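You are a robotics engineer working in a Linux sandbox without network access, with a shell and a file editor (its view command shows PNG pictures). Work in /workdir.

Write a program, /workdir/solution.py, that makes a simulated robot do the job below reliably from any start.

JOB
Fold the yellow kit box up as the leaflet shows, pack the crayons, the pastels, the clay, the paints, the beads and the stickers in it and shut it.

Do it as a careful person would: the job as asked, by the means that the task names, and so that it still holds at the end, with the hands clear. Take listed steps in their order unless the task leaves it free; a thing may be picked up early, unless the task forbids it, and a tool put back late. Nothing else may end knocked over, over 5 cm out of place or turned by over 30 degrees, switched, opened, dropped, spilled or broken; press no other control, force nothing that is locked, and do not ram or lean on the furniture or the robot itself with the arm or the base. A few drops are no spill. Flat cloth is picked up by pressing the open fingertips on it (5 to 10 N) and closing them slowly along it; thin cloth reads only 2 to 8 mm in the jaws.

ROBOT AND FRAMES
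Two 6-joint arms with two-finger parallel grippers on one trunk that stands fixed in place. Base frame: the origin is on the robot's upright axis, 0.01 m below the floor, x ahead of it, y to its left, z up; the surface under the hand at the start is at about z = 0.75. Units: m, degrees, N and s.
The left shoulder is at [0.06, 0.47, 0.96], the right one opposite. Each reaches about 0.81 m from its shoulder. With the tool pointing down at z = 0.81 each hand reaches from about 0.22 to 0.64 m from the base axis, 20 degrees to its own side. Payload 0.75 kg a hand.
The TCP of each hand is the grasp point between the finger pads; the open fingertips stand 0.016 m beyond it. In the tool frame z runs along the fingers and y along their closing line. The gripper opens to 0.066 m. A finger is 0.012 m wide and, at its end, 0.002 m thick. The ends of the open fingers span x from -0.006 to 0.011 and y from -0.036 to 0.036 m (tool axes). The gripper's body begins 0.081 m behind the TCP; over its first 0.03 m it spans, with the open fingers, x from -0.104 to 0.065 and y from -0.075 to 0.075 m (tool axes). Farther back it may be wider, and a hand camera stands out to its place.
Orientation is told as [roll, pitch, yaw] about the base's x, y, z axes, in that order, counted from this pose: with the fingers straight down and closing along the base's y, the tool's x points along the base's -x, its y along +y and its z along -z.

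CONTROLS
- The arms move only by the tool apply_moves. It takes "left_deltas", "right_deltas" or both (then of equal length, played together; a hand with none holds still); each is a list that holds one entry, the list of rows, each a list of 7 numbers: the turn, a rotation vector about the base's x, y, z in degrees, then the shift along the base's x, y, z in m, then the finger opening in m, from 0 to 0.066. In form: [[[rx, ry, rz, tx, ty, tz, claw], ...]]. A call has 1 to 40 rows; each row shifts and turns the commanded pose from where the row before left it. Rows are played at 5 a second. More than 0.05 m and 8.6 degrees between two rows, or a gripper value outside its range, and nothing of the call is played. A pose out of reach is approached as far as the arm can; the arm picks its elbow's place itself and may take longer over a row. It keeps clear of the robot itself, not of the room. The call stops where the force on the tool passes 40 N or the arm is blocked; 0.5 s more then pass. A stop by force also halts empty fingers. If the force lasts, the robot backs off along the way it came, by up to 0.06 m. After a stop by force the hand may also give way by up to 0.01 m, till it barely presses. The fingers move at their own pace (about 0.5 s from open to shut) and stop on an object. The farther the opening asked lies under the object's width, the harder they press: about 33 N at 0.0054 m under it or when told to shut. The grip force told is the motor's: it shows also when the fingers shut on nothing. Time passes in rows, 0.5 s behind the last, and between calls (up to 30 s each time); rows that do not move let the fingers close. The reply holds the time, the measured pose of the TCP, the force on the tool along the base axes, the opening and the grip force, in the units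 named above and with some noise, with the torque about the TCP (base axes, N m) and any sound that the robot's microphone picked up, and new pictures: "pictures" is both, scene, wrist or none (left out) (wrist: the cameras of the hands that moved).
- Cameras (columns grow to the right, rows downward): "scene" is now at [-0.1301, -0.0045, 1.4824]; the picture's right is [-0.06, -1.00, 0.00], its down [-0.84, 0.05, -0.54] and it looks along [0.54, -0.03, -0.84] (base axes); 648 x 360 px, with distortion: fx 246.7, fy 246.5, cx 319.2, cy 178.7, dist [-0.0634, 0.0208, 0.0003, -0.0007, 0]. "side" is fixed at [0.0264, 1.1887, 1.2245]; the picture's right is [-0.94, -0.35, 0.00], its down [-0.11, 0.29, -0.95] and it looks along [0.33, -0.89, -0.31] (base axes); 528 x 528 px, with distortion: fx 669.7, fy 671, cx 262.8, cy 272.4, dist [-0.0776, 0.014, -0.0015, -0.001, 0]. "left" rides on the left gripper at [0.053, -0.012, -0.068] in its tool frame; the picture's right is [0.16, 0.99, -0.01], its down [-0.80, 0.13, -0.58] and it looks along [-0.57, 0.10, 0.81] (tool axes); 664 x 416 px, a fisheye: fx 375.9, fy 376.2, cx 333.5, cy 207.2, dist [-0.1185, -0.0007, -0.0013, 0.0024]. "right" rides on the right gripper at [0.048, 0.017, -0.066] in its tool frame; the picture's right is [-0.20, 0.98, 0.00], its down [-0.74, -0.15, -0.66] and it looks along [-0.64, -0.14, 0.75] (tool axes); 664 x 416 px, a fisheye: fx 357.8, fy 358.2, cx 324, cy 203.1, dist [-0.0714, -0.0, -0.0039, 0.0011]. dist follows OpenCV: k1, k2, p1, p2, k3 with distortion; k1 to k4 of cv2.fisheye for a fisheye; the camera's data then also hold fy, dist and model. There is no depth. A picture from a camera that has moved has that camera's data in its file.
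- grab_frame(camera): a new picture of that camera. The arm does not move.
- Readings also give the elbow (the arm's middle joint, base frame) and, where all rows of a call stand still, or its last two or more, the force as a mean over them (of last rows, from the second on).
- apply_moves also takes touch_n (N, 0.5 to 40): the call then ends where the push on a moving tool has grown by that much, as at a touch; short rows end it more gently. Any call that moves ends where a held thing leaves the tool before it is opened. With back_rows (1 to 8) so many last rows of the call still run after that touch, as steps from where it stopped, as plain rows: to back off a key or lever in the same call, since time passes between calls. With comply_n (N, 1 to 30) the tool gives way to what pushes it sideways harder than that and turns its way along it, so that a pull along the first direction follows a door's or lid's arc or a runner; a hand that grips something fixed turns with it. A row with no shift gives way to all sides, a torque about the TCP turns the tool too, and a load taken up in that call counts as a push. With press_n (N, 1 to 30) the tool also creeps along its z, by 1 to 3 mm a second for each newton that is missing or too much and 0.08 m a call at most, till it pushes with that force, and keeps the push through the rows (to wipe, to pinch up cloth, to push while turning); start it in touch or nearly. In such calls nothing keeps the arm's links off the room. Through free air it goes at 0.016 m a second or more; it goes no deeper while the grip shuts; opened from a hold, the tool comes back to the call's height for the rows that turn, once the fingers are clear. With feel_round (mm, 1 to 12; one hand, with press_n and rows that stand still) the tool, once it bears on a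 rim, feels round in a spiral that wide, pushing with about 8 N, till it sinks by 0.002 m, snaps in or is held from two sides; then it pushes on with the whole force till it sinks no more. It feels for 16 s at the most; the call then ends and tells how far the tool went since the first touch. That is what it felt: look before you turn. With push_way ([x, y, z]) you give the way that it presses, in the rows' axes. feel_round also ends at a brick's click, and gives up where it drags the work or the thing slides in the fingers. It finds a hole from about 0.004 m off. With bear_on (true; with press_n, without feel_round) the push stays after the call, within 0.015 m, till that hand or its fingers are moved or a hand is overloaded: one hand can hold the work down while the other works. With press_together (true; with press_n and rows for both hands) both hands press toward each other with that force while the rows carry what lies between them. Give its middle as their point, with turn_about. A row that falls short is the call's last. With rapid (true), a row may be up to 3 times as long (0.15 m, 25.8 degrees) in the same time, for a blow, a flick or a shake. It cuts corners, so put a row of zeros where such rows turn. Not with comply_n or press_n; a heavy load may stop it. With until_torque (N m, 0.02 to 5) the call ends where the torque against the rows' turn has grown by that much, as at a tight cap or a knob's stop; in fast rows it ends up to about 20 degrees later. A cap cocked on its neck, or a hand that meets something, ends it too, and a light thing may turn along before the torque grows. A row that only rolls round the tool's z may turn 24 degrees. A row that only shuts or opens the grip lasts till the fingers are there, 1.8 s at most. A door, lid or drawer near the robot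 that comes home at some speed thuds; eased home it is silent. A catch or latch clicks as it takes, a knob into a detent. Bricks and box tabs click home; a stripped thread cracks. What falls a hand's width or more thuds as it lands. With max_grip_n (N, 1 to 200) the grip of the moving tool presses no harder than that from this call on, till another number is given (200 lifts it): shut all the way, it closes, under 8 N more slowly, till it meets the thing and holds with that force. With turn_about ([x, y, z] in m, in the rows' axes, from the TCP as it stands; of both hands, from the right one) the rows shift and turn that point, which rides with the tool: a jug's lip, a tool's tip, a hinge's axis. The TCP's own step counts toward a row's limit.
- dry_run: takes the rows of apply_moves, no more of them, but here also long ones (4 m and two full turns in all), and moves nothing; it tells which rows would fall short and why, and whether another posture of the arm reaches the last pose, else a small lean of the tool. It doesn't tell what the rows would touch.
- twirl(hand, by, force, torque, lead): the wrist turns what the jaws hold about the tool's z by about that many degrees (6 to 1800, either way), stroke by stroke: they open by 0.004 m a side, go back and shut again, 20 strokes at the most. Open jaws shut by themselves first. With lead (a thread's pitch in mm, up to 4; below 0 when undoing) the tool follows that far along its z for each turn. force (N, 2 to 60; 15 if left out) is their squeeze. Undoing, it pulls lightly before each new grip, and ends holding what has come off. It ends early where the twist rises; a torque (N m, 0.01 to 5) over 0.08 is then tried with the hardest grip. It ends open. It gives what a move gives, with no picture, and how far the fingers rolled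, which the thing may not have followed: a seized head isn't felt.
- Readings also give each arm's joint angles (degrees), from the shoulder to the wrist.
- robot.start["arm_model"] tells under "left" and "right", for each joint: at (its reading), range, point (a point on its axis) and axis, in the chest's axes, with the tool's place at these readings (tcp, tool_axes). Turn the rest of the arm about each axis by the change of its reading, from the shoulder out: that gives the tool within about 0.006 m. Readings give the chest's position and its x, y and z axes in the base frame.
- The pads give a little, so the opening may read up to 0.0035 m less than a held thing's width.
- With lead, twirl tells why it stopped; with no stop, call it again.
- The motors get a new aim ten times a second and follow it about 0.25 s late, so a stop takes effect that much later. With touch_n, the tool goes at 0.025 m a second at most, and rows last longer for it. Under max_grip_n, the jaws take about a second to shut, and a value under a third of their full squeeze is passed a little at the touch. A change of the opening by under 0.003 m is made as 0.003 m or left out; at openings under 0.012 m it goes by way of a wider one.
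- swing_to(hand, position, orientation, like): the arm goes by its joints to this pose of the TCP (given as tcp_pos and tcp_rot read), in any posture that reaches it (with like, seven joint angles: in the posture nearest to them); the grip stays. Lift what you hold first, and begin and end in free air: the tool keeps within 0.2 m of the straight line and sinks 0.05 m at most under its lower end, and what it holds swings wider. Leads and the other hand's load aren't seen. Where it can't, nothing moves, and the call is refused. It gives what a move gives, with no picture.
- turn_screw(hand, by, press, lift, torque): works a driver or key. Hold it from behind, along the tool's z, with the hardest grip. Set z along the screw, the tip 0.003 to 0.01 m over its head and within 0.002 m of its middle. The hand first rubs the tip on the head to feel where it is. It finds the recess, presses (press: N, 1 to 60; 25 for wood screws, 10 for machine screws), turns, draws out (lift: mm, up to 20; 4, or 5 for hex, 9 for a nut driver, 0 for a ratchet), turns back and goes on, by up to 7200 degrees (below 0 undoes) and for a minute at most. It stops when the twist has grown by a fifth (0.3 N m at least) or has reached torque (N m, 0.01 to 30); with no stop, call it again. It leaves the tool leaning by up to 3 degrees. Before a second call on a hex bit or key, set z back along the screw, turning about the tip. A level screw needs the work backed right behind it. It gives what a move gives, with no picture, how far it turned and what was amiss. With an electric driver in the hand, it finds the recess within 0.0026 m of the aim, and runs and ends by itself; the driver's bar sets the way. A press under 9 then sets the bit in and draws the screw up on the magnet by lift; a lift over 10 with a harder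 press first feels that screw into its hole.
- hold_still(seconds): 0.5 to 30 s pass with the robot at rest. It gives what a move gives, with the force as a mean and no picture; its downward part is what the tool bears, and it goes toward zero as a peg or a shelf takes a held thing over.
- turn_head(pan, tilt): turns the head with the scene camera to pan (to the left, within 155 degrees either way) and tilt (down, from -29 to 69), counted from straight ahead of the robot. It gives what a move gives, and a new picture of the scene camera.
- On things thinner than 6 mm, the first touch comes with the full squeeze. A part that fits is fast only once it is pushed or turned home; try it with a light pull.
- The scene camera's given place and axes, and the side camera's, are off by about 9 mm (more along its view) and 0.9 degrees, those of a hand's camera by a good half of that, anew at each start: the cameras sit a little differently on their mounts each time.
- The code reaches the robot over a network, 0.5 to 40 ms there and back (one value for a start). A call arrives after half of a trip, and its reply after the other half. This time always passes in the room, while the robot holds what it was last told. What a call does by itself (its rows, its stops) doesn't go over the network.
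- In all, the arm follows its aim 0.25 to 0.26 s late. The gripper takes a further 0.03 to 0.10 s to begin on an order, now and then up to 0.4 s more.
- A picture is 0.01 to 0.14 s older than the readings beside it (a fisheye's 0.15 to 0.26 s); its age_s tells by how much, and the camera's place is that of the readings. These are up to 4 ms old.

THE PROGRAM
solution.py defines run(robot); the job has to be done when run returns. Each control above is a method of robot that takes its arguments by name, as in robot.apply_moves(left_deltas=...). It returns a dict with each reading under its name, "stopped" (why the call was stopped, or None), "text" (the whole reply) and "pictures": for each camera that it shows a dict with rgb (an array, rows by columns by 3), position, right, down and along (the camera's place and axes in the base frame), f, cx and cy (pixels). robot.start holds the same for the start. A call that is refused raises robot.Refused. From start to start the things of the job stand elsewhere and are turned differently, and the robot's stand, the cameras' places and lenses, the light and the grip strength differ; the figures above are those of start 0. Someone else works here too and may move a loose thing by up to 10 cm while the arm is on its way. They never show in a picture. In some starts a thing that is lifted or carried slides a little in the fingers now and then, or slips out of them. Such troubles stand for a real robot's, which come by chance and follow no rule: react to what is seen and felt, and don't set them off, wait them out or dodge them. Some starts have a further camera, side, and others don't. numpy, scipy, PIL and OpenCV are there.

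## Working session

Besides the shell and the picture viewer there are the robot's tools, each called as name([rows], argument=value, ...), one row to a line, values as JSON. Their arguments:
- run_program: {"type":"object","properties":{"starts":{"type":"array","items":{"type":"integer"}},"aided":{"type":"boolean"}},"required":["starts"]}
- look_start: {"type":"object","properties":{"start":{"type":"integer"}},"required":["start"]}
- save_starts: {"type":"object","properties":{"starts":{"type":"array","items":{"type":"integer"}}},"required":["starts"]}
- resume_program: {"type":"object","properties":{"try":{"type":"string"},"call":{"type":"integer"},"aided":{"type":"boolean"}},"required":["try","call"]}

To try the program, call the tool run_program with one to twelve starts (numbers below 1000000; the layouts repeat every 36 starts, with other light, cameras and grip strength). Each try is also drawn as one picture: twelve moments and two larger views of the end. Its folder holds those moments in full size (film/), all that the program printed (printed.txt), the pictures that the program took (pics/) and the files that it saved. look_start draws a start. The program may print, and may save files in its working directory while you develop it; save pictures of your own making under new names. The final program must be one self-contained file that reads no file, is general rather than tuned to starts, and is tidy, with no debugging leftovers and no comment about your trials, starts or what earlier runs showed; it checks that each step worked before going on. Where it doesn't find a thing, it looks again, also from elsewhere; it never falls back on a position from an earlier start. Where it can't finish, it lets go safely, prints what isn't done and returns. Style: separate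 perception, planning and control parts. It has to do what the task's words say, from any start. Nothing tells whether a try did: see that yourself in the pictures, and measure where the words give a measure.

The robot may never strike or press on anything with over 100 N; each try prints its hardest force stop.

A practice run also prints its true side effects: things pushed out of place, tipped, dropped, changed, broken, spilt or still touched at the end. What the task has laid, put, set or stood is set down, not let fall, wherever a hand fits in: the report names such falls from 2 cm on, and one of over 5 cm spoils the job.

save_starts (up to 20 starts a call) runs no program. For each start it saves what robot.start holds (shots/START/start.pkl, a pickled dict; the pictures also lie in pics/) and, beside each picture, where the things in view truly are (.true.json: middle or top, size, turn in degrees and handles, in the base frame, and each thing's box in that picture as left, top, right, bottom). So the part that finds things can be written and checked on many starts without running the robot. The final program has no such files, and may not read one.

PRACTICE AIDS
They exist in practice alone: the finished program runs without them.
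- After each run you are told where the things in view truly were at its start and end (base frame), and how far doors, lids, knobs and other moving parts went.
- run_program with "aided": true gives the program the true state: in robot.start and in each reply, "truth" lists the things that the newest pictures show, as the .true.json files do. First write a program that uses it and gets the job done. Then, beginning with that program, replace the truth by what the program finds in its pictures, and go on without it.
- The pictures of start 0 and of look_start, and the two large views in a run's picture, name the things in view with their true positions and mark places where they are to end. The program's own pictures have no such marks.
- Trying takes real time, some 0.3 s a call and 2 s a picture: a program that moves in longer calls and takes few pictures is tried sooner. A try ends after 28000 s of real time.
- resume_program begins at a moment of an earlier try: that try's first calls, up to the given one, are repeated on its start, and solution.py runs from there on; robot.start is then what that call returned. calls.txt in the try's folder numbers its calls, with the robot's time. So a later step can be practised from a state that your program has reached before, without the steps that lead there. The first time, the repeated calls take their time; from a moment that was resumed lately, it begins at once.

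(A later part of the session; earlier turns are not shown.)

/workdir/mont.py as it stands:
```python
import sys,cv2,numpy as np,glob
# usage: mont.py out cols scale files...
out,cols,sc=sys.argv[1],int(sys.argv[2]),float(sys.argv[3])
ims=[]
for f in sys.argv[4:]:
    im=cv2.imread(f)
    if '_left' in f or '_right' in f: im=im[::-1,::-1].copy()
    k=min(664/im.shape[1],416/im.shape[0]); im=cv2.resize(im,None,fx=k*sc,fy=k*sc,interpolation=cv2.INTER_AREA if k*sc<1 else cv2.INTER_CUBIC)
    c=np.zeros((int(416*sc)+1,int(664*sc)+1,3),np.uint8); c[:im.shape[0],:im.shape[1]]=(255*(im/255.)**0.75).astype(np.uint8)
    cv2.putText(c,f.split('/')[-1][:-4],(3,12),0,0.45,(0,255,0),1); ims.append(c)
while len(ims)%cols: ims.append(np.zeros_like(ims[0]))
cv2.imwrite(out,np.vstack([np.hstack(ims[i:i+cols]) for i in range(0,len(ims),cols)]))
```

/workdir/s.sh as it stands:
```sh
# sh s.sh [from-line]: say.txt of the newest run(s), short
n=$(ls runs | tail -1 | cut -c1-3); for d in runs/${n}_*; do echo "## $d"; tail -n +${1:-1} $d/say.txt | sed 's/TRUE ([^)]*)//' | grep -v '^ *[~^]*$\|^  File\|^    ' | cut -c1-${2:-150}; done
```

resume_program(try="042_start9", call=275, aided=true)

```text
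start 9: the program ran to its end; ended at 529 s after 6 calls; force stops 0; side effects: kit box flap is still touched; picture: runs/044_start9/film.png
truly, at the start (base frame, m): yellow kit box middle [0.421, 0.06, 0.745], turned -173.0 degrees; crayons middle [0.346, -0.393, 0.752], turned -129.0 degrees; yellow kit box inside top [0.421, 0.058, 0.746], turned -173.0 degrees; pastels middle [0.629, -0.228, 0.753], turned -126.0 degrees; clay middle [0.633, -0.349, 0.754], turned -35.0 degrees; paints middle [0.657, 0.436, 0.753], turned -178.0 degrees; beads middle [0.622, 0.316, 0.754], turned -177.0 degrees; stickers middle [0.562, 0.41, 0.751], turned 159.0 degrees; yellow kit box right front ear middle [0.286, 0.161, 0.745], turned to -0.0 degrees (shut 90.0, open 0.0); yellow kit box front wall middle [0.407, 0.176, 0.745], turned to -0.0 degrees (shut 90.0, open 0.0); yellow kit box wall top middle [0.403, 0.204, 0.745], turned to -0.0 degrees (shut 90.0, open 0.0); yellow kit box right side middle [0.3, 0.045, 0.745], turned to 0.0 degrees (shut 90.0, open 0.0); yellow kit box inner wall middle [0.4, 0.232, 0.745], turned to 0.0 degrees (shut 90.0, open 0.0); yellow kit box left front ear middle [0.527, 0.191, 0.745], turned to -0.0 degrees (shut 90.0, open 0.0); yellow kit box right back ear middle [0.315, -0.071, 0.745], turned to 0.0 degrees (shut 90.0, open 0.0); yellow kit box left side middle [0.542, 0.075, 0.745], turned to 0.0 degrees (shut 90.0, open 0.0)
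truly, at the end (base frame, m): yellow kit box middle [0.373, 0.015, 0.745], turned -179.0 degrees; crayons middle [0.339, -0.492, 0.752], turned -128.0 degrees; yellow kit box inside top [0.373, 0.013, 0.747], turned -179.0 degrees; pastels middle [0.629, -0.228, 0.753], turned -126.0 degrees; clay middle [0.633, -0.349, 0.754], turned -35.0 degrees; paints middle [0.657, 0.436, 0.753], turned -178.0 degrees; beads middle [0.622, 0.316, 0.754], turned -177.0 degrees; stickers middle [0.562, 0.41, 0.751], turned 159.0 degrees; yellow kit box right front ear middle [0.303, 0.102, 0.771], turned to 89.6 degrees (shut 90.0, open 0.0); yellow kit box left lid wing middle [0.468, -0.214, 0.764], turned to 98.1 degrees (shut 90.0, open 0.0); yellow kit box wall top middle [0.371, 0.104, 0.796], turned to 79.2 degrees (shut 90.0, open 0.0); yellow kit box inner wall middle [0.371, 0.1, 0.772], turned to 99.8 degrees (shut 90.0, open 0.0); yellow kit box front wall middle [0.371, 0.107, 0.77], turned to 89.5 degrees (shut 90.0, open 0.0); yellow kit box lid flap middle [0.381, -0.292, 0.764], turned to 111.2 degrees (shut 90.0, open 0.0); yellow kit box right side middle [0.276, 0.013, 0.77], turned to 88.8 degrees (shut 90.0, open 0.0); yellow kit box lid middle [0.379, -0.213, 0.745], turned to -0.0 degrees (shut 90.0, open 0.0)
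truly, parts that move: yellow kit box right front ear turns from 90 (shut) to 0 (open) degrees: -0 at the start, -0 to 89.6 on the way, 89.6 at the end; yellow kit box front wall turns from 90 (shut) to 0 (open) degrees: -0 at the start, -0 to 89.5 on the way, 89.5 at the end; yellow kit box wall top turns from 90 (shut) to 0 (open) degrees: -0 at the start, -0 to 79.2 on the way, 79.2 at the end; yellow kit box right side turns from 90 (shut) to 0 (open) degrees: 0 at the start, 0 to 88.8 on the way, 88.8 at the end; yellow kit box inner wall turns from 90 (shut) to 0 (open) degrees: 0 at the start, 0 to 99.8 on the way, 99.8 at the end; yellow kit box left front ear turns from 90 (shut) to 0 (open) degrees: -0 at the start, -0 to -0 on the way, -0 at the end; yellow kit box right back ear turns from 90 (shut) to 0 (open) degrees: 0 at the start, 0 to 89.4 on the way, 89.4 at the end; yellow kit box left side turns from 90 (shut) to 0 (open) degrees: 0 at the start, 0 to 0 on the way, 0 at the end
```

```bash
cd /workdir && sh s.sh 1 130; python3 mont.py v/m.png 4 0.7 $(ls runs/044_start9/film/* | tail -8)
```

```text
## runs/044_start9
[275] plan r 0.07 ['left lid wing', 45, 1] l 0.39 [0.04, 30, 1]
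[281] oal] for hand, goal in goals.items()}, rest=1)
numpy.exceptions.AxisError: axis 2 is out of bounds for array of dimension 1
```

View /workdir/v/m.png

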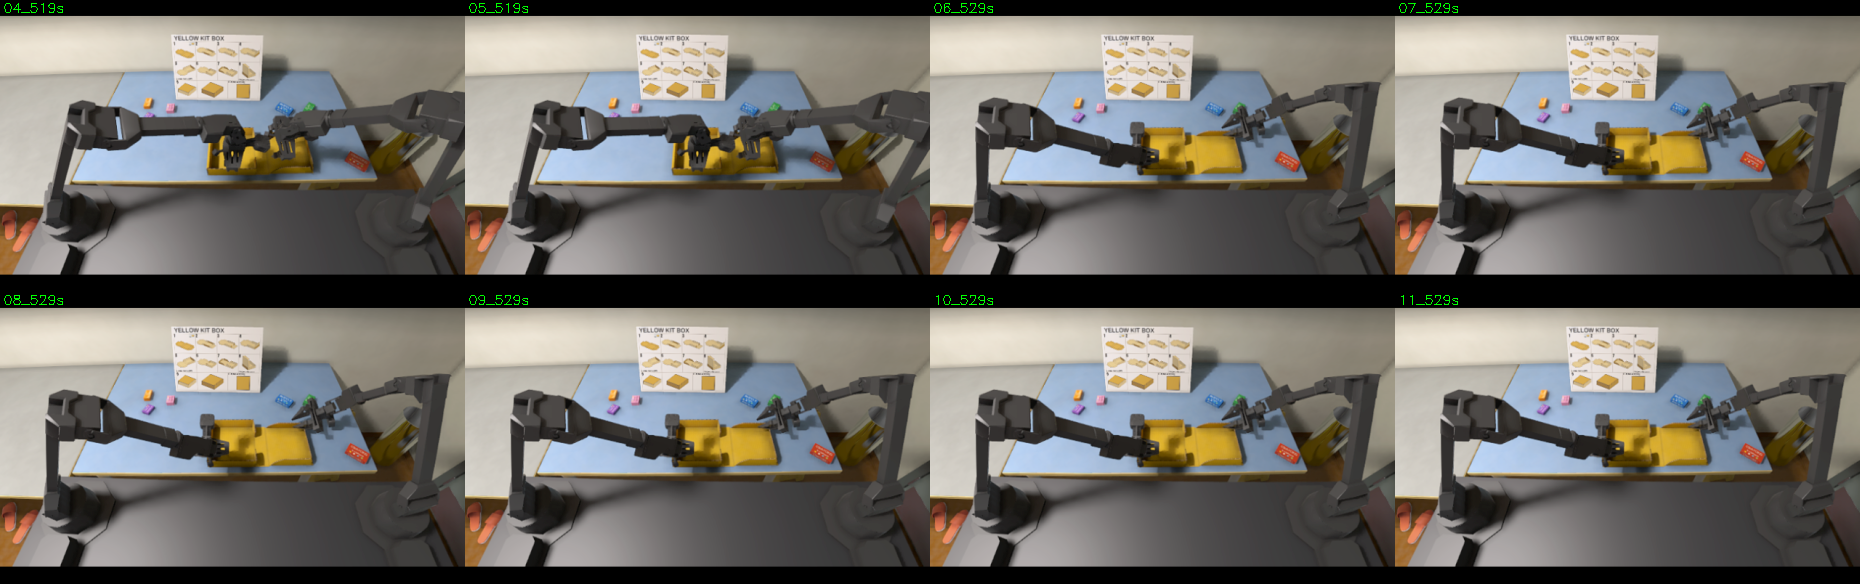

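```bash
cd /workdir && ls && wc -l src/*.py
```

```text
build.py
cal0.pkl
cal1.pkl
calls.py
dev.py
ed.py
f2.py
fing.py
fitkin.py
fitkin2.py
fitservo.py
flat.py
fmap.py
force.py
geo0.py
kin.pkl
last.sh
lay.py
lib.py
mock.py
mont.py
off0.pkl
off1.pkl
pics
plot.py
runs
s.sh
shots
solution.py
src
src_bak_039
start0
study.py
t1.py
t2.py
t3.py
t4.py
t5.py
t6.py
t7.py
t8.py
v
   110 src/10_geometry.py
   109 src/20_arm.py
    81 src/30_box.py
   162 src/40_vision.py
   215 src/45_estimate.py
    98 src/47_things.py
   183 src/50_plan.py
   277 src/55_strokes.py
   112 src/57_steps.py
   170 src/60_control.py
    62 src/65_watch.py
   127 src/70_job.py
    38 src/base0.py
    97 src/devwrap.py
    30 src/e1.py
    25 src/e10.py
    19 src/e11.py
    10 src/e12.py
     9 src/e13.py
    41 src/e2.py
    18 src/e3.py
    22 src/e4.py
    21 src/e5.py
    14 src/e6.py
    13 src/e7.py
    17 src/e8.py
    27 src/e9.py
    27 src/kin0.py
  2134 total
```

```bash
cd /workdir && cat src/10_geometry.py src/30_box.py src/50_plan.py
```

```text
"""Folds the yellow kit box, packs the six packs into it and shuts it."""
import itertools
from collections import namedtuple
from contextlib import suppress
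from functools import cached_property, partial

import cv2
import numpy as np
from scipy.optimize import least_squares
from scipy.spatial.distance import cdist
from scipy.spatial.transform import Rotation

# ======================================================================================
# Geometry
# ======================================================================================
DEG = np.pi / 180
MM = 0.001
X, Y, Z = np.eye(3)
NO_LOAD = np.zeros(6)  # force and torque
HANDS = ("left", "right")
Solid = namedtuple("Solid", "pose size")


class Failure(Exception):
    """A step that cannot be done or did not work."""


class Slip(Failure):
    """What the jaws held has given way or slipped out."""


def other(hand):
    return HANDS[1 - HANDS.index(hand)]


def unit(v):
    v = np.asarray(v, float)
    return v / (np.linalg.norm(v, axis=-1, keepdims=True) + 1e-12)


def cross(a, b, forward=np.array([1, 2, 0]), back=np.array([2, 0, 1])):
    return a.take(forward, -1) * b.take(back, -1) - a.take(back, -1) * b.take(forward, -1)


def polar(angle):
    return np.array([np.cos(angle), np.sin(angle)])


def wrap(angle):
    return (angle + np.pi) % (2 * np.pi) - np.pi


def rotation(vector):
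    return cv2.Rodrigues(np.asarray(vector, float))[0]


def rotation_vector(matrix):
    return Rotation.from_matrix(matrix).as_rotvec()


def pose(position=(0, 0, 0), axes=np.eye(3)):
    result = np.eye(4)
    result[:3, :3], result[:3, 3] = axes, position
    return result


def small_pose(twist):
    """Pose from a rotation vector followed by a shift."""
    return pose(twist[3:], rotation(twist[:3]))


def inverse(frame):
    return pose(-frame[:3, :3].T @ frame[:3, 3], frame[:3, :3].T)


def transform(frame, points):
    return np.asarray(points, float) @ frame[:3, :3].T + frame[:3, 3]


def turn_about(point, axis, angle):
    axes = rotation(np.asarray(axis) * angle)
    return pose(point - axes @ point, axes)


def blend(start, end, share):
    turn = rotation_vector(end[:3, :3] @ start[:3, :3].T)
    return pose(start[:3, 3] + share * (end[:3, 3] - start[:3, 3]), rotation(share * turn) @ start[:3, :3])


def separation(start, end):
    """Distance and angle between two poses."""
    return (np.linalg.norm(end[:3, 3] - start[:3, 3]),
            np.linalg.norm(rotation_vector(end[:3, :3] @ start[:3, :3].T)))


def corners(solid):
    return transform(solid.pose, np.array(list(itertools.product((-0.5, 0.5), repeat=3))) * solid.size)


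def level_pose(x, y, z, yaw):
    return pose((x, y, z), rotation(Z * yaw))


def within(outline, points, margin=0.0):
    """Which points lie over a convex outline, at least `margin` inside its edges."""
    inwards = cross(Z, unit(np.roll(outline, -1, 0) - outline))
    inwards *= np.sign(np.sum(inwards * (outline.mean(0) - outline), 1))[:, None]
    return np.all(points @ inwards.T - np.sum(inwards * outline, 1) > margin, -1)


# ======================================================================================
# Model of the box: origin under the middle of its floor, x to its right side, y to its back
# ======================================================================================
CARD = 0.003
HALF_WIDTH, HALF_DEPTH, WALL = 0.0965, 0.0915, 0.05
EAR_CREASE = 0.0883
Panel = namedtuple("Panel", "parent pivot axis outline creases")


def make_panels():
    """The blank's panels as they lie flat. `creases` numbers the outline's edges that are not cut."""
    def symmetric(half):
        return half + [(-x, y) for x, y in half[::-1]]

    panels = {
        "floor": Panel(None, (0, 0), X, symmetric([(0.0965, -0.0915), (0.0965, 0.0915)]), (0, 1, 2, 3)),
        "front wall": Panel("floor", (0, -0.0915), -X, symmetric([(0.097, -0.1415), (0.097, -0.0915)]), (1, 3)),
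        "wall top": Panel("front wall", (0, -0.1415), -X, symmetric([(0.094, -0.1485), (0.094, -0.1415)]), (1, 3)),
        "inner wall": Panel("wall top", (0, -0.1485), -X, symmetric(
            [(0.036, -0.195), (0.038, -0.1975), (0.068, -0.1975), (0.07, -0.195), (0.0905, -0.195),
             (0.0935, -0.1485)]), (5,)),
        "back wall": Panel("floor", (0, 0.0915), X, symmetric([(0.097, 0.0915), (0.097, 0.1417)]), (1, 3)),
        "lid": Panel("back wall", (0, 0.1417), X, symmetric([(0.094, 0.1417), (0.094, 0.3148)]), (0, 1, 2, 3)),
        "lid flap": Panel("lid", (0, 0.3148), X, symmetric([(0.09, 0.3148), (0.0785, 0.357)]), (3,)),
    }
    sided = {
        "side": Panel("floor", (0.0965, 0), -Y, [(0.0965, -0.0883), (0.1465, -0.0883), (0.1465, 0.0883),
                                                 (0.0965, 0.0883)], (0, 2, 3)),
        "front ear": Panel("side", (0.122, -0.0883), -X, [(0.1, -0.0883), (0.1, -0.1465), (0.135, -0.1465),
                                                          (0.1447, -0.127), (0.1447, -0.0883)], (4,)),
        "back ear": Panel("side", (0.122, 0.0883), X, [(0.145, 0.0883), (0.145, 0.125), (0.135, 0.1445),
                                                       (0.1, 0.1445), (0.1, 0.0883)], (4,)),
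        "lid wing": Panel("lid", (0.092, 0.228), -Y, [(0.094, 0.147), (0.108, 0.153), (0.122, 0.168),
                                                      (0.1365, 0.193), (0.1367, 0.291), (0.094, 0.3088)], (5,)),
    }
    for side, sign in (("right", 1), ("left", -1)):
        for name, panel in sided.items():
            panels[f"{side} {name}"] = Panel(
                f"{side} side" if panel.parent == "side" else panel.parent, (sign * panel.pivot[0], panel.pivot[1]),
                panel.axis * [1, sign, 1], [(sign * x, y) for x, y in panel.outline], panel.creases)
    return {name: panel._replace(pivot=np.array([*panel.pivot, CARD / 2]),
                                 outline=np.array([[x, y, CARD / 2] for x, y in panel.outline]))
            for name, panel in panels.items()}


PANELS = make_panels()
NAMES = list(PANELS)
HINGES = NAMES[1:]
FLAT_SOLIDS = {name: Solid(pose((panel.outline.min(0) + panel.outline.max(0)) / 2), np.ptp(panel.outline, axis=0) + CARD * Z)
               for name, panel in PANELS.items()}


def panel_frames(angles):
    """For each panel, the pose that carries it from the flat blank to its folded place."""
    frames = {"floor": np.eye(4)}
    for name in HINGES:
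        panel = PANELS[name]
        frames[name] = frames[panel.parent] @ turn_about(panel.pivot, panel.axis, angles.get(name, 0.0))
    return frames


def sample_edges(step=0.004):
    """Points along the cut edges: place, outward direction and the panel's number."""
    points, outwards, owners = [], [], []
    for number, panel in enumerate(PANELS.values()):
        for edge, (start, end) in enumerate(zip(panel.outline, np.roll(panel.outline, -1, 0))):
            length = np.linalg.norm(end - start)
            if edge in panel.creases or length < 0.008:
                continue
            outward = cross(unit(end - start), Z)
            outward *= np.sign(outward @ (start - panel.outline.mean(0)))
            for along in np.linspace(0.003, length - 0.003, max(1, int(length / step))):
                points.append(start + unit(end - start) * along)
                outwards.append(outward)
                owners.append(number)
    return np.array(points), np.array(outwards), np.array(owners)


EDGE_POINTS, EDGE_OUTWARDS, EDGE_OWNERS = sample_edges()


# ======================================================================================
# Planning: reach and clearance
#
# A stroke is a dict of phases, each a list of waypoints. It begins and ends in free air.
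# ======================================================================================
FAST, MEDIUM, SLOW = 0.035, 0.012, 0.005  # metres a row
Waypoint = namedtuple("Waypoint", "tip width pace load angles heading", defaults=(MEDIUM, NO_LOAD, None, None))
Plan = namedtuple("Plan", "cost hand stroke spheres make")
PARKED = {"left": DEG * np.array([-15, 5, 80, 0, 85, 0]), "right": DEG * np.array([15, 5, 80, 0, 85, 0])}
LEAST_CLEARANCE, GOOD_CLEARANCE = 1 * MM, 18 * MM
UNMOVED = np.eye(4)


def shortfall(value, good, worst):
    """0 where a value is good, rising to 1 where it is at its worst."""
    return np.maximum((good - value) / (good - worst), 0) ** 2


def posture_cost(q):
    margins = np.minimum(q - JOINT_RANGE[0], JOINT_RANGE[1] - q) / DEG
    elbow, wrist = q[..., 2] / DEG, q[..., 4] / DEG
    cost = shortfall(margins, 25, 4).sum(-1) + 2 * shortfall(elbow, 60, 24) + shortfall(elbow, 112, 140) + shortfall(wrist, 25, 5)
    return np.where((margins.min(-1) < 4) | (elbow < 24) | (wrist < 5), np.inf, cost)


def sphere_gap(first, second):
    return np.min(cdist(first[:, :3], second[:, :3]) - first[:, 3:] - second[:, 3])


def solid_gaps(spheres, frames, halves):
    """Gaps [moment, solid, sphere]; the solids are given by their inverse poses and half sizes."""
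    local = spheres[:, None, :, :3] @ frames[..., :3, :3].swapaxes(-1, -2) + frames[..., None, :3, 3]
    return np.linalg.norm(np.maximum(np.abs(local) - halves[:, None], 0), axis=-1) - spheres[:, None, :, 3]


class Room:
    """Tells how far the arms are from everything else."""

    def __init__(self, world):
        self.world, self.known_frames = world, {}
        solids = world.solids({})
        self.names, self.halves = list(solids), np.array([solid.size / 2 for solid in solids.values()])

    def frames(self, angles):
        key = tuple((name, round(angle, 2)) for name, angle in angles.items())
        if key not in self.known_frames:
            self.known_frames[key] = np.linalg.inv([solid.pose for solid in self.world.solids(angles).values()])
        return self.known_frames[key]

    def spheres(self, hand, tips, joints, widths):
        """For each moment, spheres around the fingers, the hand and the forearm: x, y, z, radius."""
        tcps, spheres = tips @ inverse(TIP), hand_spheres(widths, self.world.mounts[hand])
        spheres[..., :3] = spheres[..., :3] @ tcps[:, :3, :3].swapaxes(1, 2) + tcps[:, None, :3, 3]
        forearm = np.full((len(tips), 6, 4), 0.038)
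        forearm[..., :3] = np.linspace(tcps[:, :3, 3] - WRIST_TO_TCP * tcps[:, :3, 2],
                                       self.world.kinematics[hand].elbows(joints), 7, axis=1)[:, 1:]
        return np.concatenate([spheres, forearm], 1)

    def clearances(self, spheres, touched=(), angles=({},), motion=UNMOVED):
        """For each moment, the least distance to the table and the things on it; the fingers may touch those named."""
        frames = np.array([self.frames(each or {}) for each in angles])
        frames[:, :len(PANELS)] = frames[:, :len(PANELS)] @ inverse(motion)
        gaps = solid_gaps(spheres, frames, self.halves)
        gaps[:, [name in touched for name in self.names], :FINGER_SPHERES] = np.inf
        heights = spheres[..., 2] - spheres[..., 3] - self.world.table
        return np.minimum(gaps.min((1, 2)), heights[:, FINGER_SPHERES if touched else 0:].min(1))

    def lifted(self, hand, q, height):
        """Joints at which the hand has risen and drawn back a little toward its shoulder."""
        tip = self.world.tip(hand, q)
        back = unit((self.world.kinematics[hand].shoulder - tip[:3, 3]) * [1, 1, 0])
        higher = self.world.joints_for(hand, pose(height * (Z + 0.3 * back)) @ tip, q)
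        return q if posture_cost(higher) == np.inf else higher

    def route(self, starts, goals):
        """Stations (joints and opening for both hands) of a clear way through free air."""
        goals = {**starts, **goals}
        ways = {}
        for hand in HANDS:
            (first, opening), (last, width) = starts[hand], goals[hand]
            ways[hand] = [[first, first, last, last], [first, last, last, last], [first, first, first, last]]
            for height in (0.04, 0.1):
                up, over = self.lifted(hand, first, height), self.lifted(hand, last, height)
                ways[hand] += [[first, up, over, last]]
            ways[hand] += [[first, up, PARKED[hand], last], [first, PARKED[hand], over, last]]
            ways[hand] = [self.trace(hand, list(zip(way, (opening, opening, width, width)))) for way in ways[hand]]
        options = []
        for left, right in itertools.product(*ways.values()):
            gaps = np.array([sphere_gap(a, b) for a, b in zip(left.spheres, right.spheres)])
            options.append((left.cost + right.cost + 30 * max(min(gaps[0], gaps[-1], 0.03) - gaps.min(), 0), left, right))
        _, left, right = min(options, key=lambda option: option[0])
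        return [dict(zip(HANDS, stations)) for stations in zip(left.stroke[1:], right.stroke[1:])]

    def trace(self, hand, stations):
        states = np.array([np.r_[q, width] for q, width in stations])
        length = np.abs(np.diff(states, axis=0)).max(1).sum()
        states = np.concatenate(np.linspace(states[:-1], states[1:], 12, axis=1))
        spheres = self.spheres(hand, np.array([self.world.tip(hand, q) for q in states[:, :6]]), states[:, :6], states[:, 6])
        gaps = self.clearances(spheres)
        return Plan(0.05 * length + 50 * max(min(gaps[0], gaps[-1], 0.025) - gaps.min(), 0), hand, stations, spheres, None)


def key_waypoints(stroke):
    """The waypoints of a stroke without those that hardly differ from the one before."""
    kept = []
    for phase in stroke.values():
        for point in phase:
            least = 0.004 if point is phase[-1] else 0.02
            if not kept or np.linalg.norm((point.tip - kept[-1].tip) * [0.06, 0.06, 0.06, 1]) > least:
                kept.append(point)
    return kept


class Options:
    """The ways in which one hand might do a stroke: one for each combination of the choices."""

    def __init__(self, world, hand, make, choices, touched=(), margin=0.0):
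        self.world, self.hand, self.touched, self.margin, self.room = world, hand, touched, margin, Room(world)
        makers = [partial(make, world, hand, **dict(zip(choices, values))) for values in itertools.product(*choices.values())]
        drafts = [Plan((maker.keywords.get("lean", 0) / 55) ** 2, hand, maker(), None, maker) for maker in makers]
        self.drafts = [draft for draft in drafts if draft.stroke]
        self.waypoints = [key_waypoints(draft.stroke) for draft in self.drafts]
        self.tips = np.array([point.tip for points in self.waypoints for point in points]).reshape(-1, 4, 4)
        self.firsts = np.cumsum([0] + [len(points) for points in self.waypoints])[:-1]

    def reach(self, motion):
        """The joints at all waypoints and the cost of each way's postures, were the box moved by `motion`."""
        joints = self.world.joints_for(self.hand, motion @ self.tips)
        jumps = np.abs(joints - np.roll(joints, 1, 0)).max(1) > 100 * DEG
        jumps[self.firsts] = False
        costs = np.maximum.reduceat(np.where(jumps, np.inf, posture_cost(joints)), self.firsts)
        return joints, costs + [draft.cost for draft in self.drafts]

    def plans(self, motion=UNMOVED):
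        """The ways that are within reach and clear of everything else, the best first."""
        joints, costs = self.reach(motion)
        found = []
        for draft, points, first, cost in zip(self.drafts, self.waypoints, self.firsts, costs):
            if cost == np.inf or not all(within(self.world.table_outline, (motion @ point.tip)[:3, 3], 0.045)
                                         for point in draft.stroke.get("land", ())):
                continue
            part = slice(first, first + len(points))
            spheres = self.room.spheres(self.hand, motion @ self.tips[part], joints[part], [point.width for point in points])
            clearance = self.room.clearances(spheres, self.touched, [point.angles for point in points], motion).min() - self.margin
            if clearance > LEAST_CLEARANCE:
                cost += 3 * shortfall(clearance, GOOD_CLEARANCE, 0) + 0.02 * np.abs(joints[first] - PARKED[self.hand]).sum()
                found.append(draft._replace(cost=cost, spheres=spheres.reshape(-1, 4)))
        return sorted(found, key=lambda plan: plan.cost)


def strain(world, worker, holder):
    """How nearly the working hand turns or tips the box under the holding one."""
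    hold = holder.stroke["hold"][0]
    levers, forces = np.array([(point.tip[:3, 3] - hold.tip[:3, 3], point.load[:3]) for phase in worker.stroke.values()
                               for point in phase]).transpose(1, 0, 2)
    forces[:, 2] = np.maximum(forces[:, 2], 0)
    torques = cross(levers, forces)
    bearing = transform(inverse(world.box), hold.tip[:3, 3] + cross(Z, torques) / (forces[:, 2:] + hold.load[2]))
    return (np.abs(torques[:, 2]).max() / 0.8) ** 2 + shortfall(np.abs(bearing[:, 0]).max(), 0.05, 0.11)


Team = namedtuple("Team", "cost worker holder")
NO_TEAM = Team(np.inf, None, None)


def best_team(world, pairings, motion=UNMOVED):
    """The best plans for a working and a holding hand that keep clear of each other, from pairs of Options."""
    best = NO_TEAM
    for working, holding in pairings:
        workers = working.plans(motion)
        holders = holding.plans(motion) if workers else []
        for worker in workers:
            for holder in holders:
                if worker.cost + holder.cost >= best.cost - 0.3:
                    break
                if sphere_gap(worker.spheres[::7], holder.spheres) > 8 * MM:
                    gap = sphere_gap(worker.spheres, holder.spheres)
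                    cost = worker.cost + holder.cost + 3 * shortfall(gap, 35 * MM, 8 * MM)
                    if gap > 8 * MM and cost < best.cost:
                        best = min(best, Team(cost + strain(world, worker, holder), worker, holder), key=lambda team: team.cost)
    return best
```

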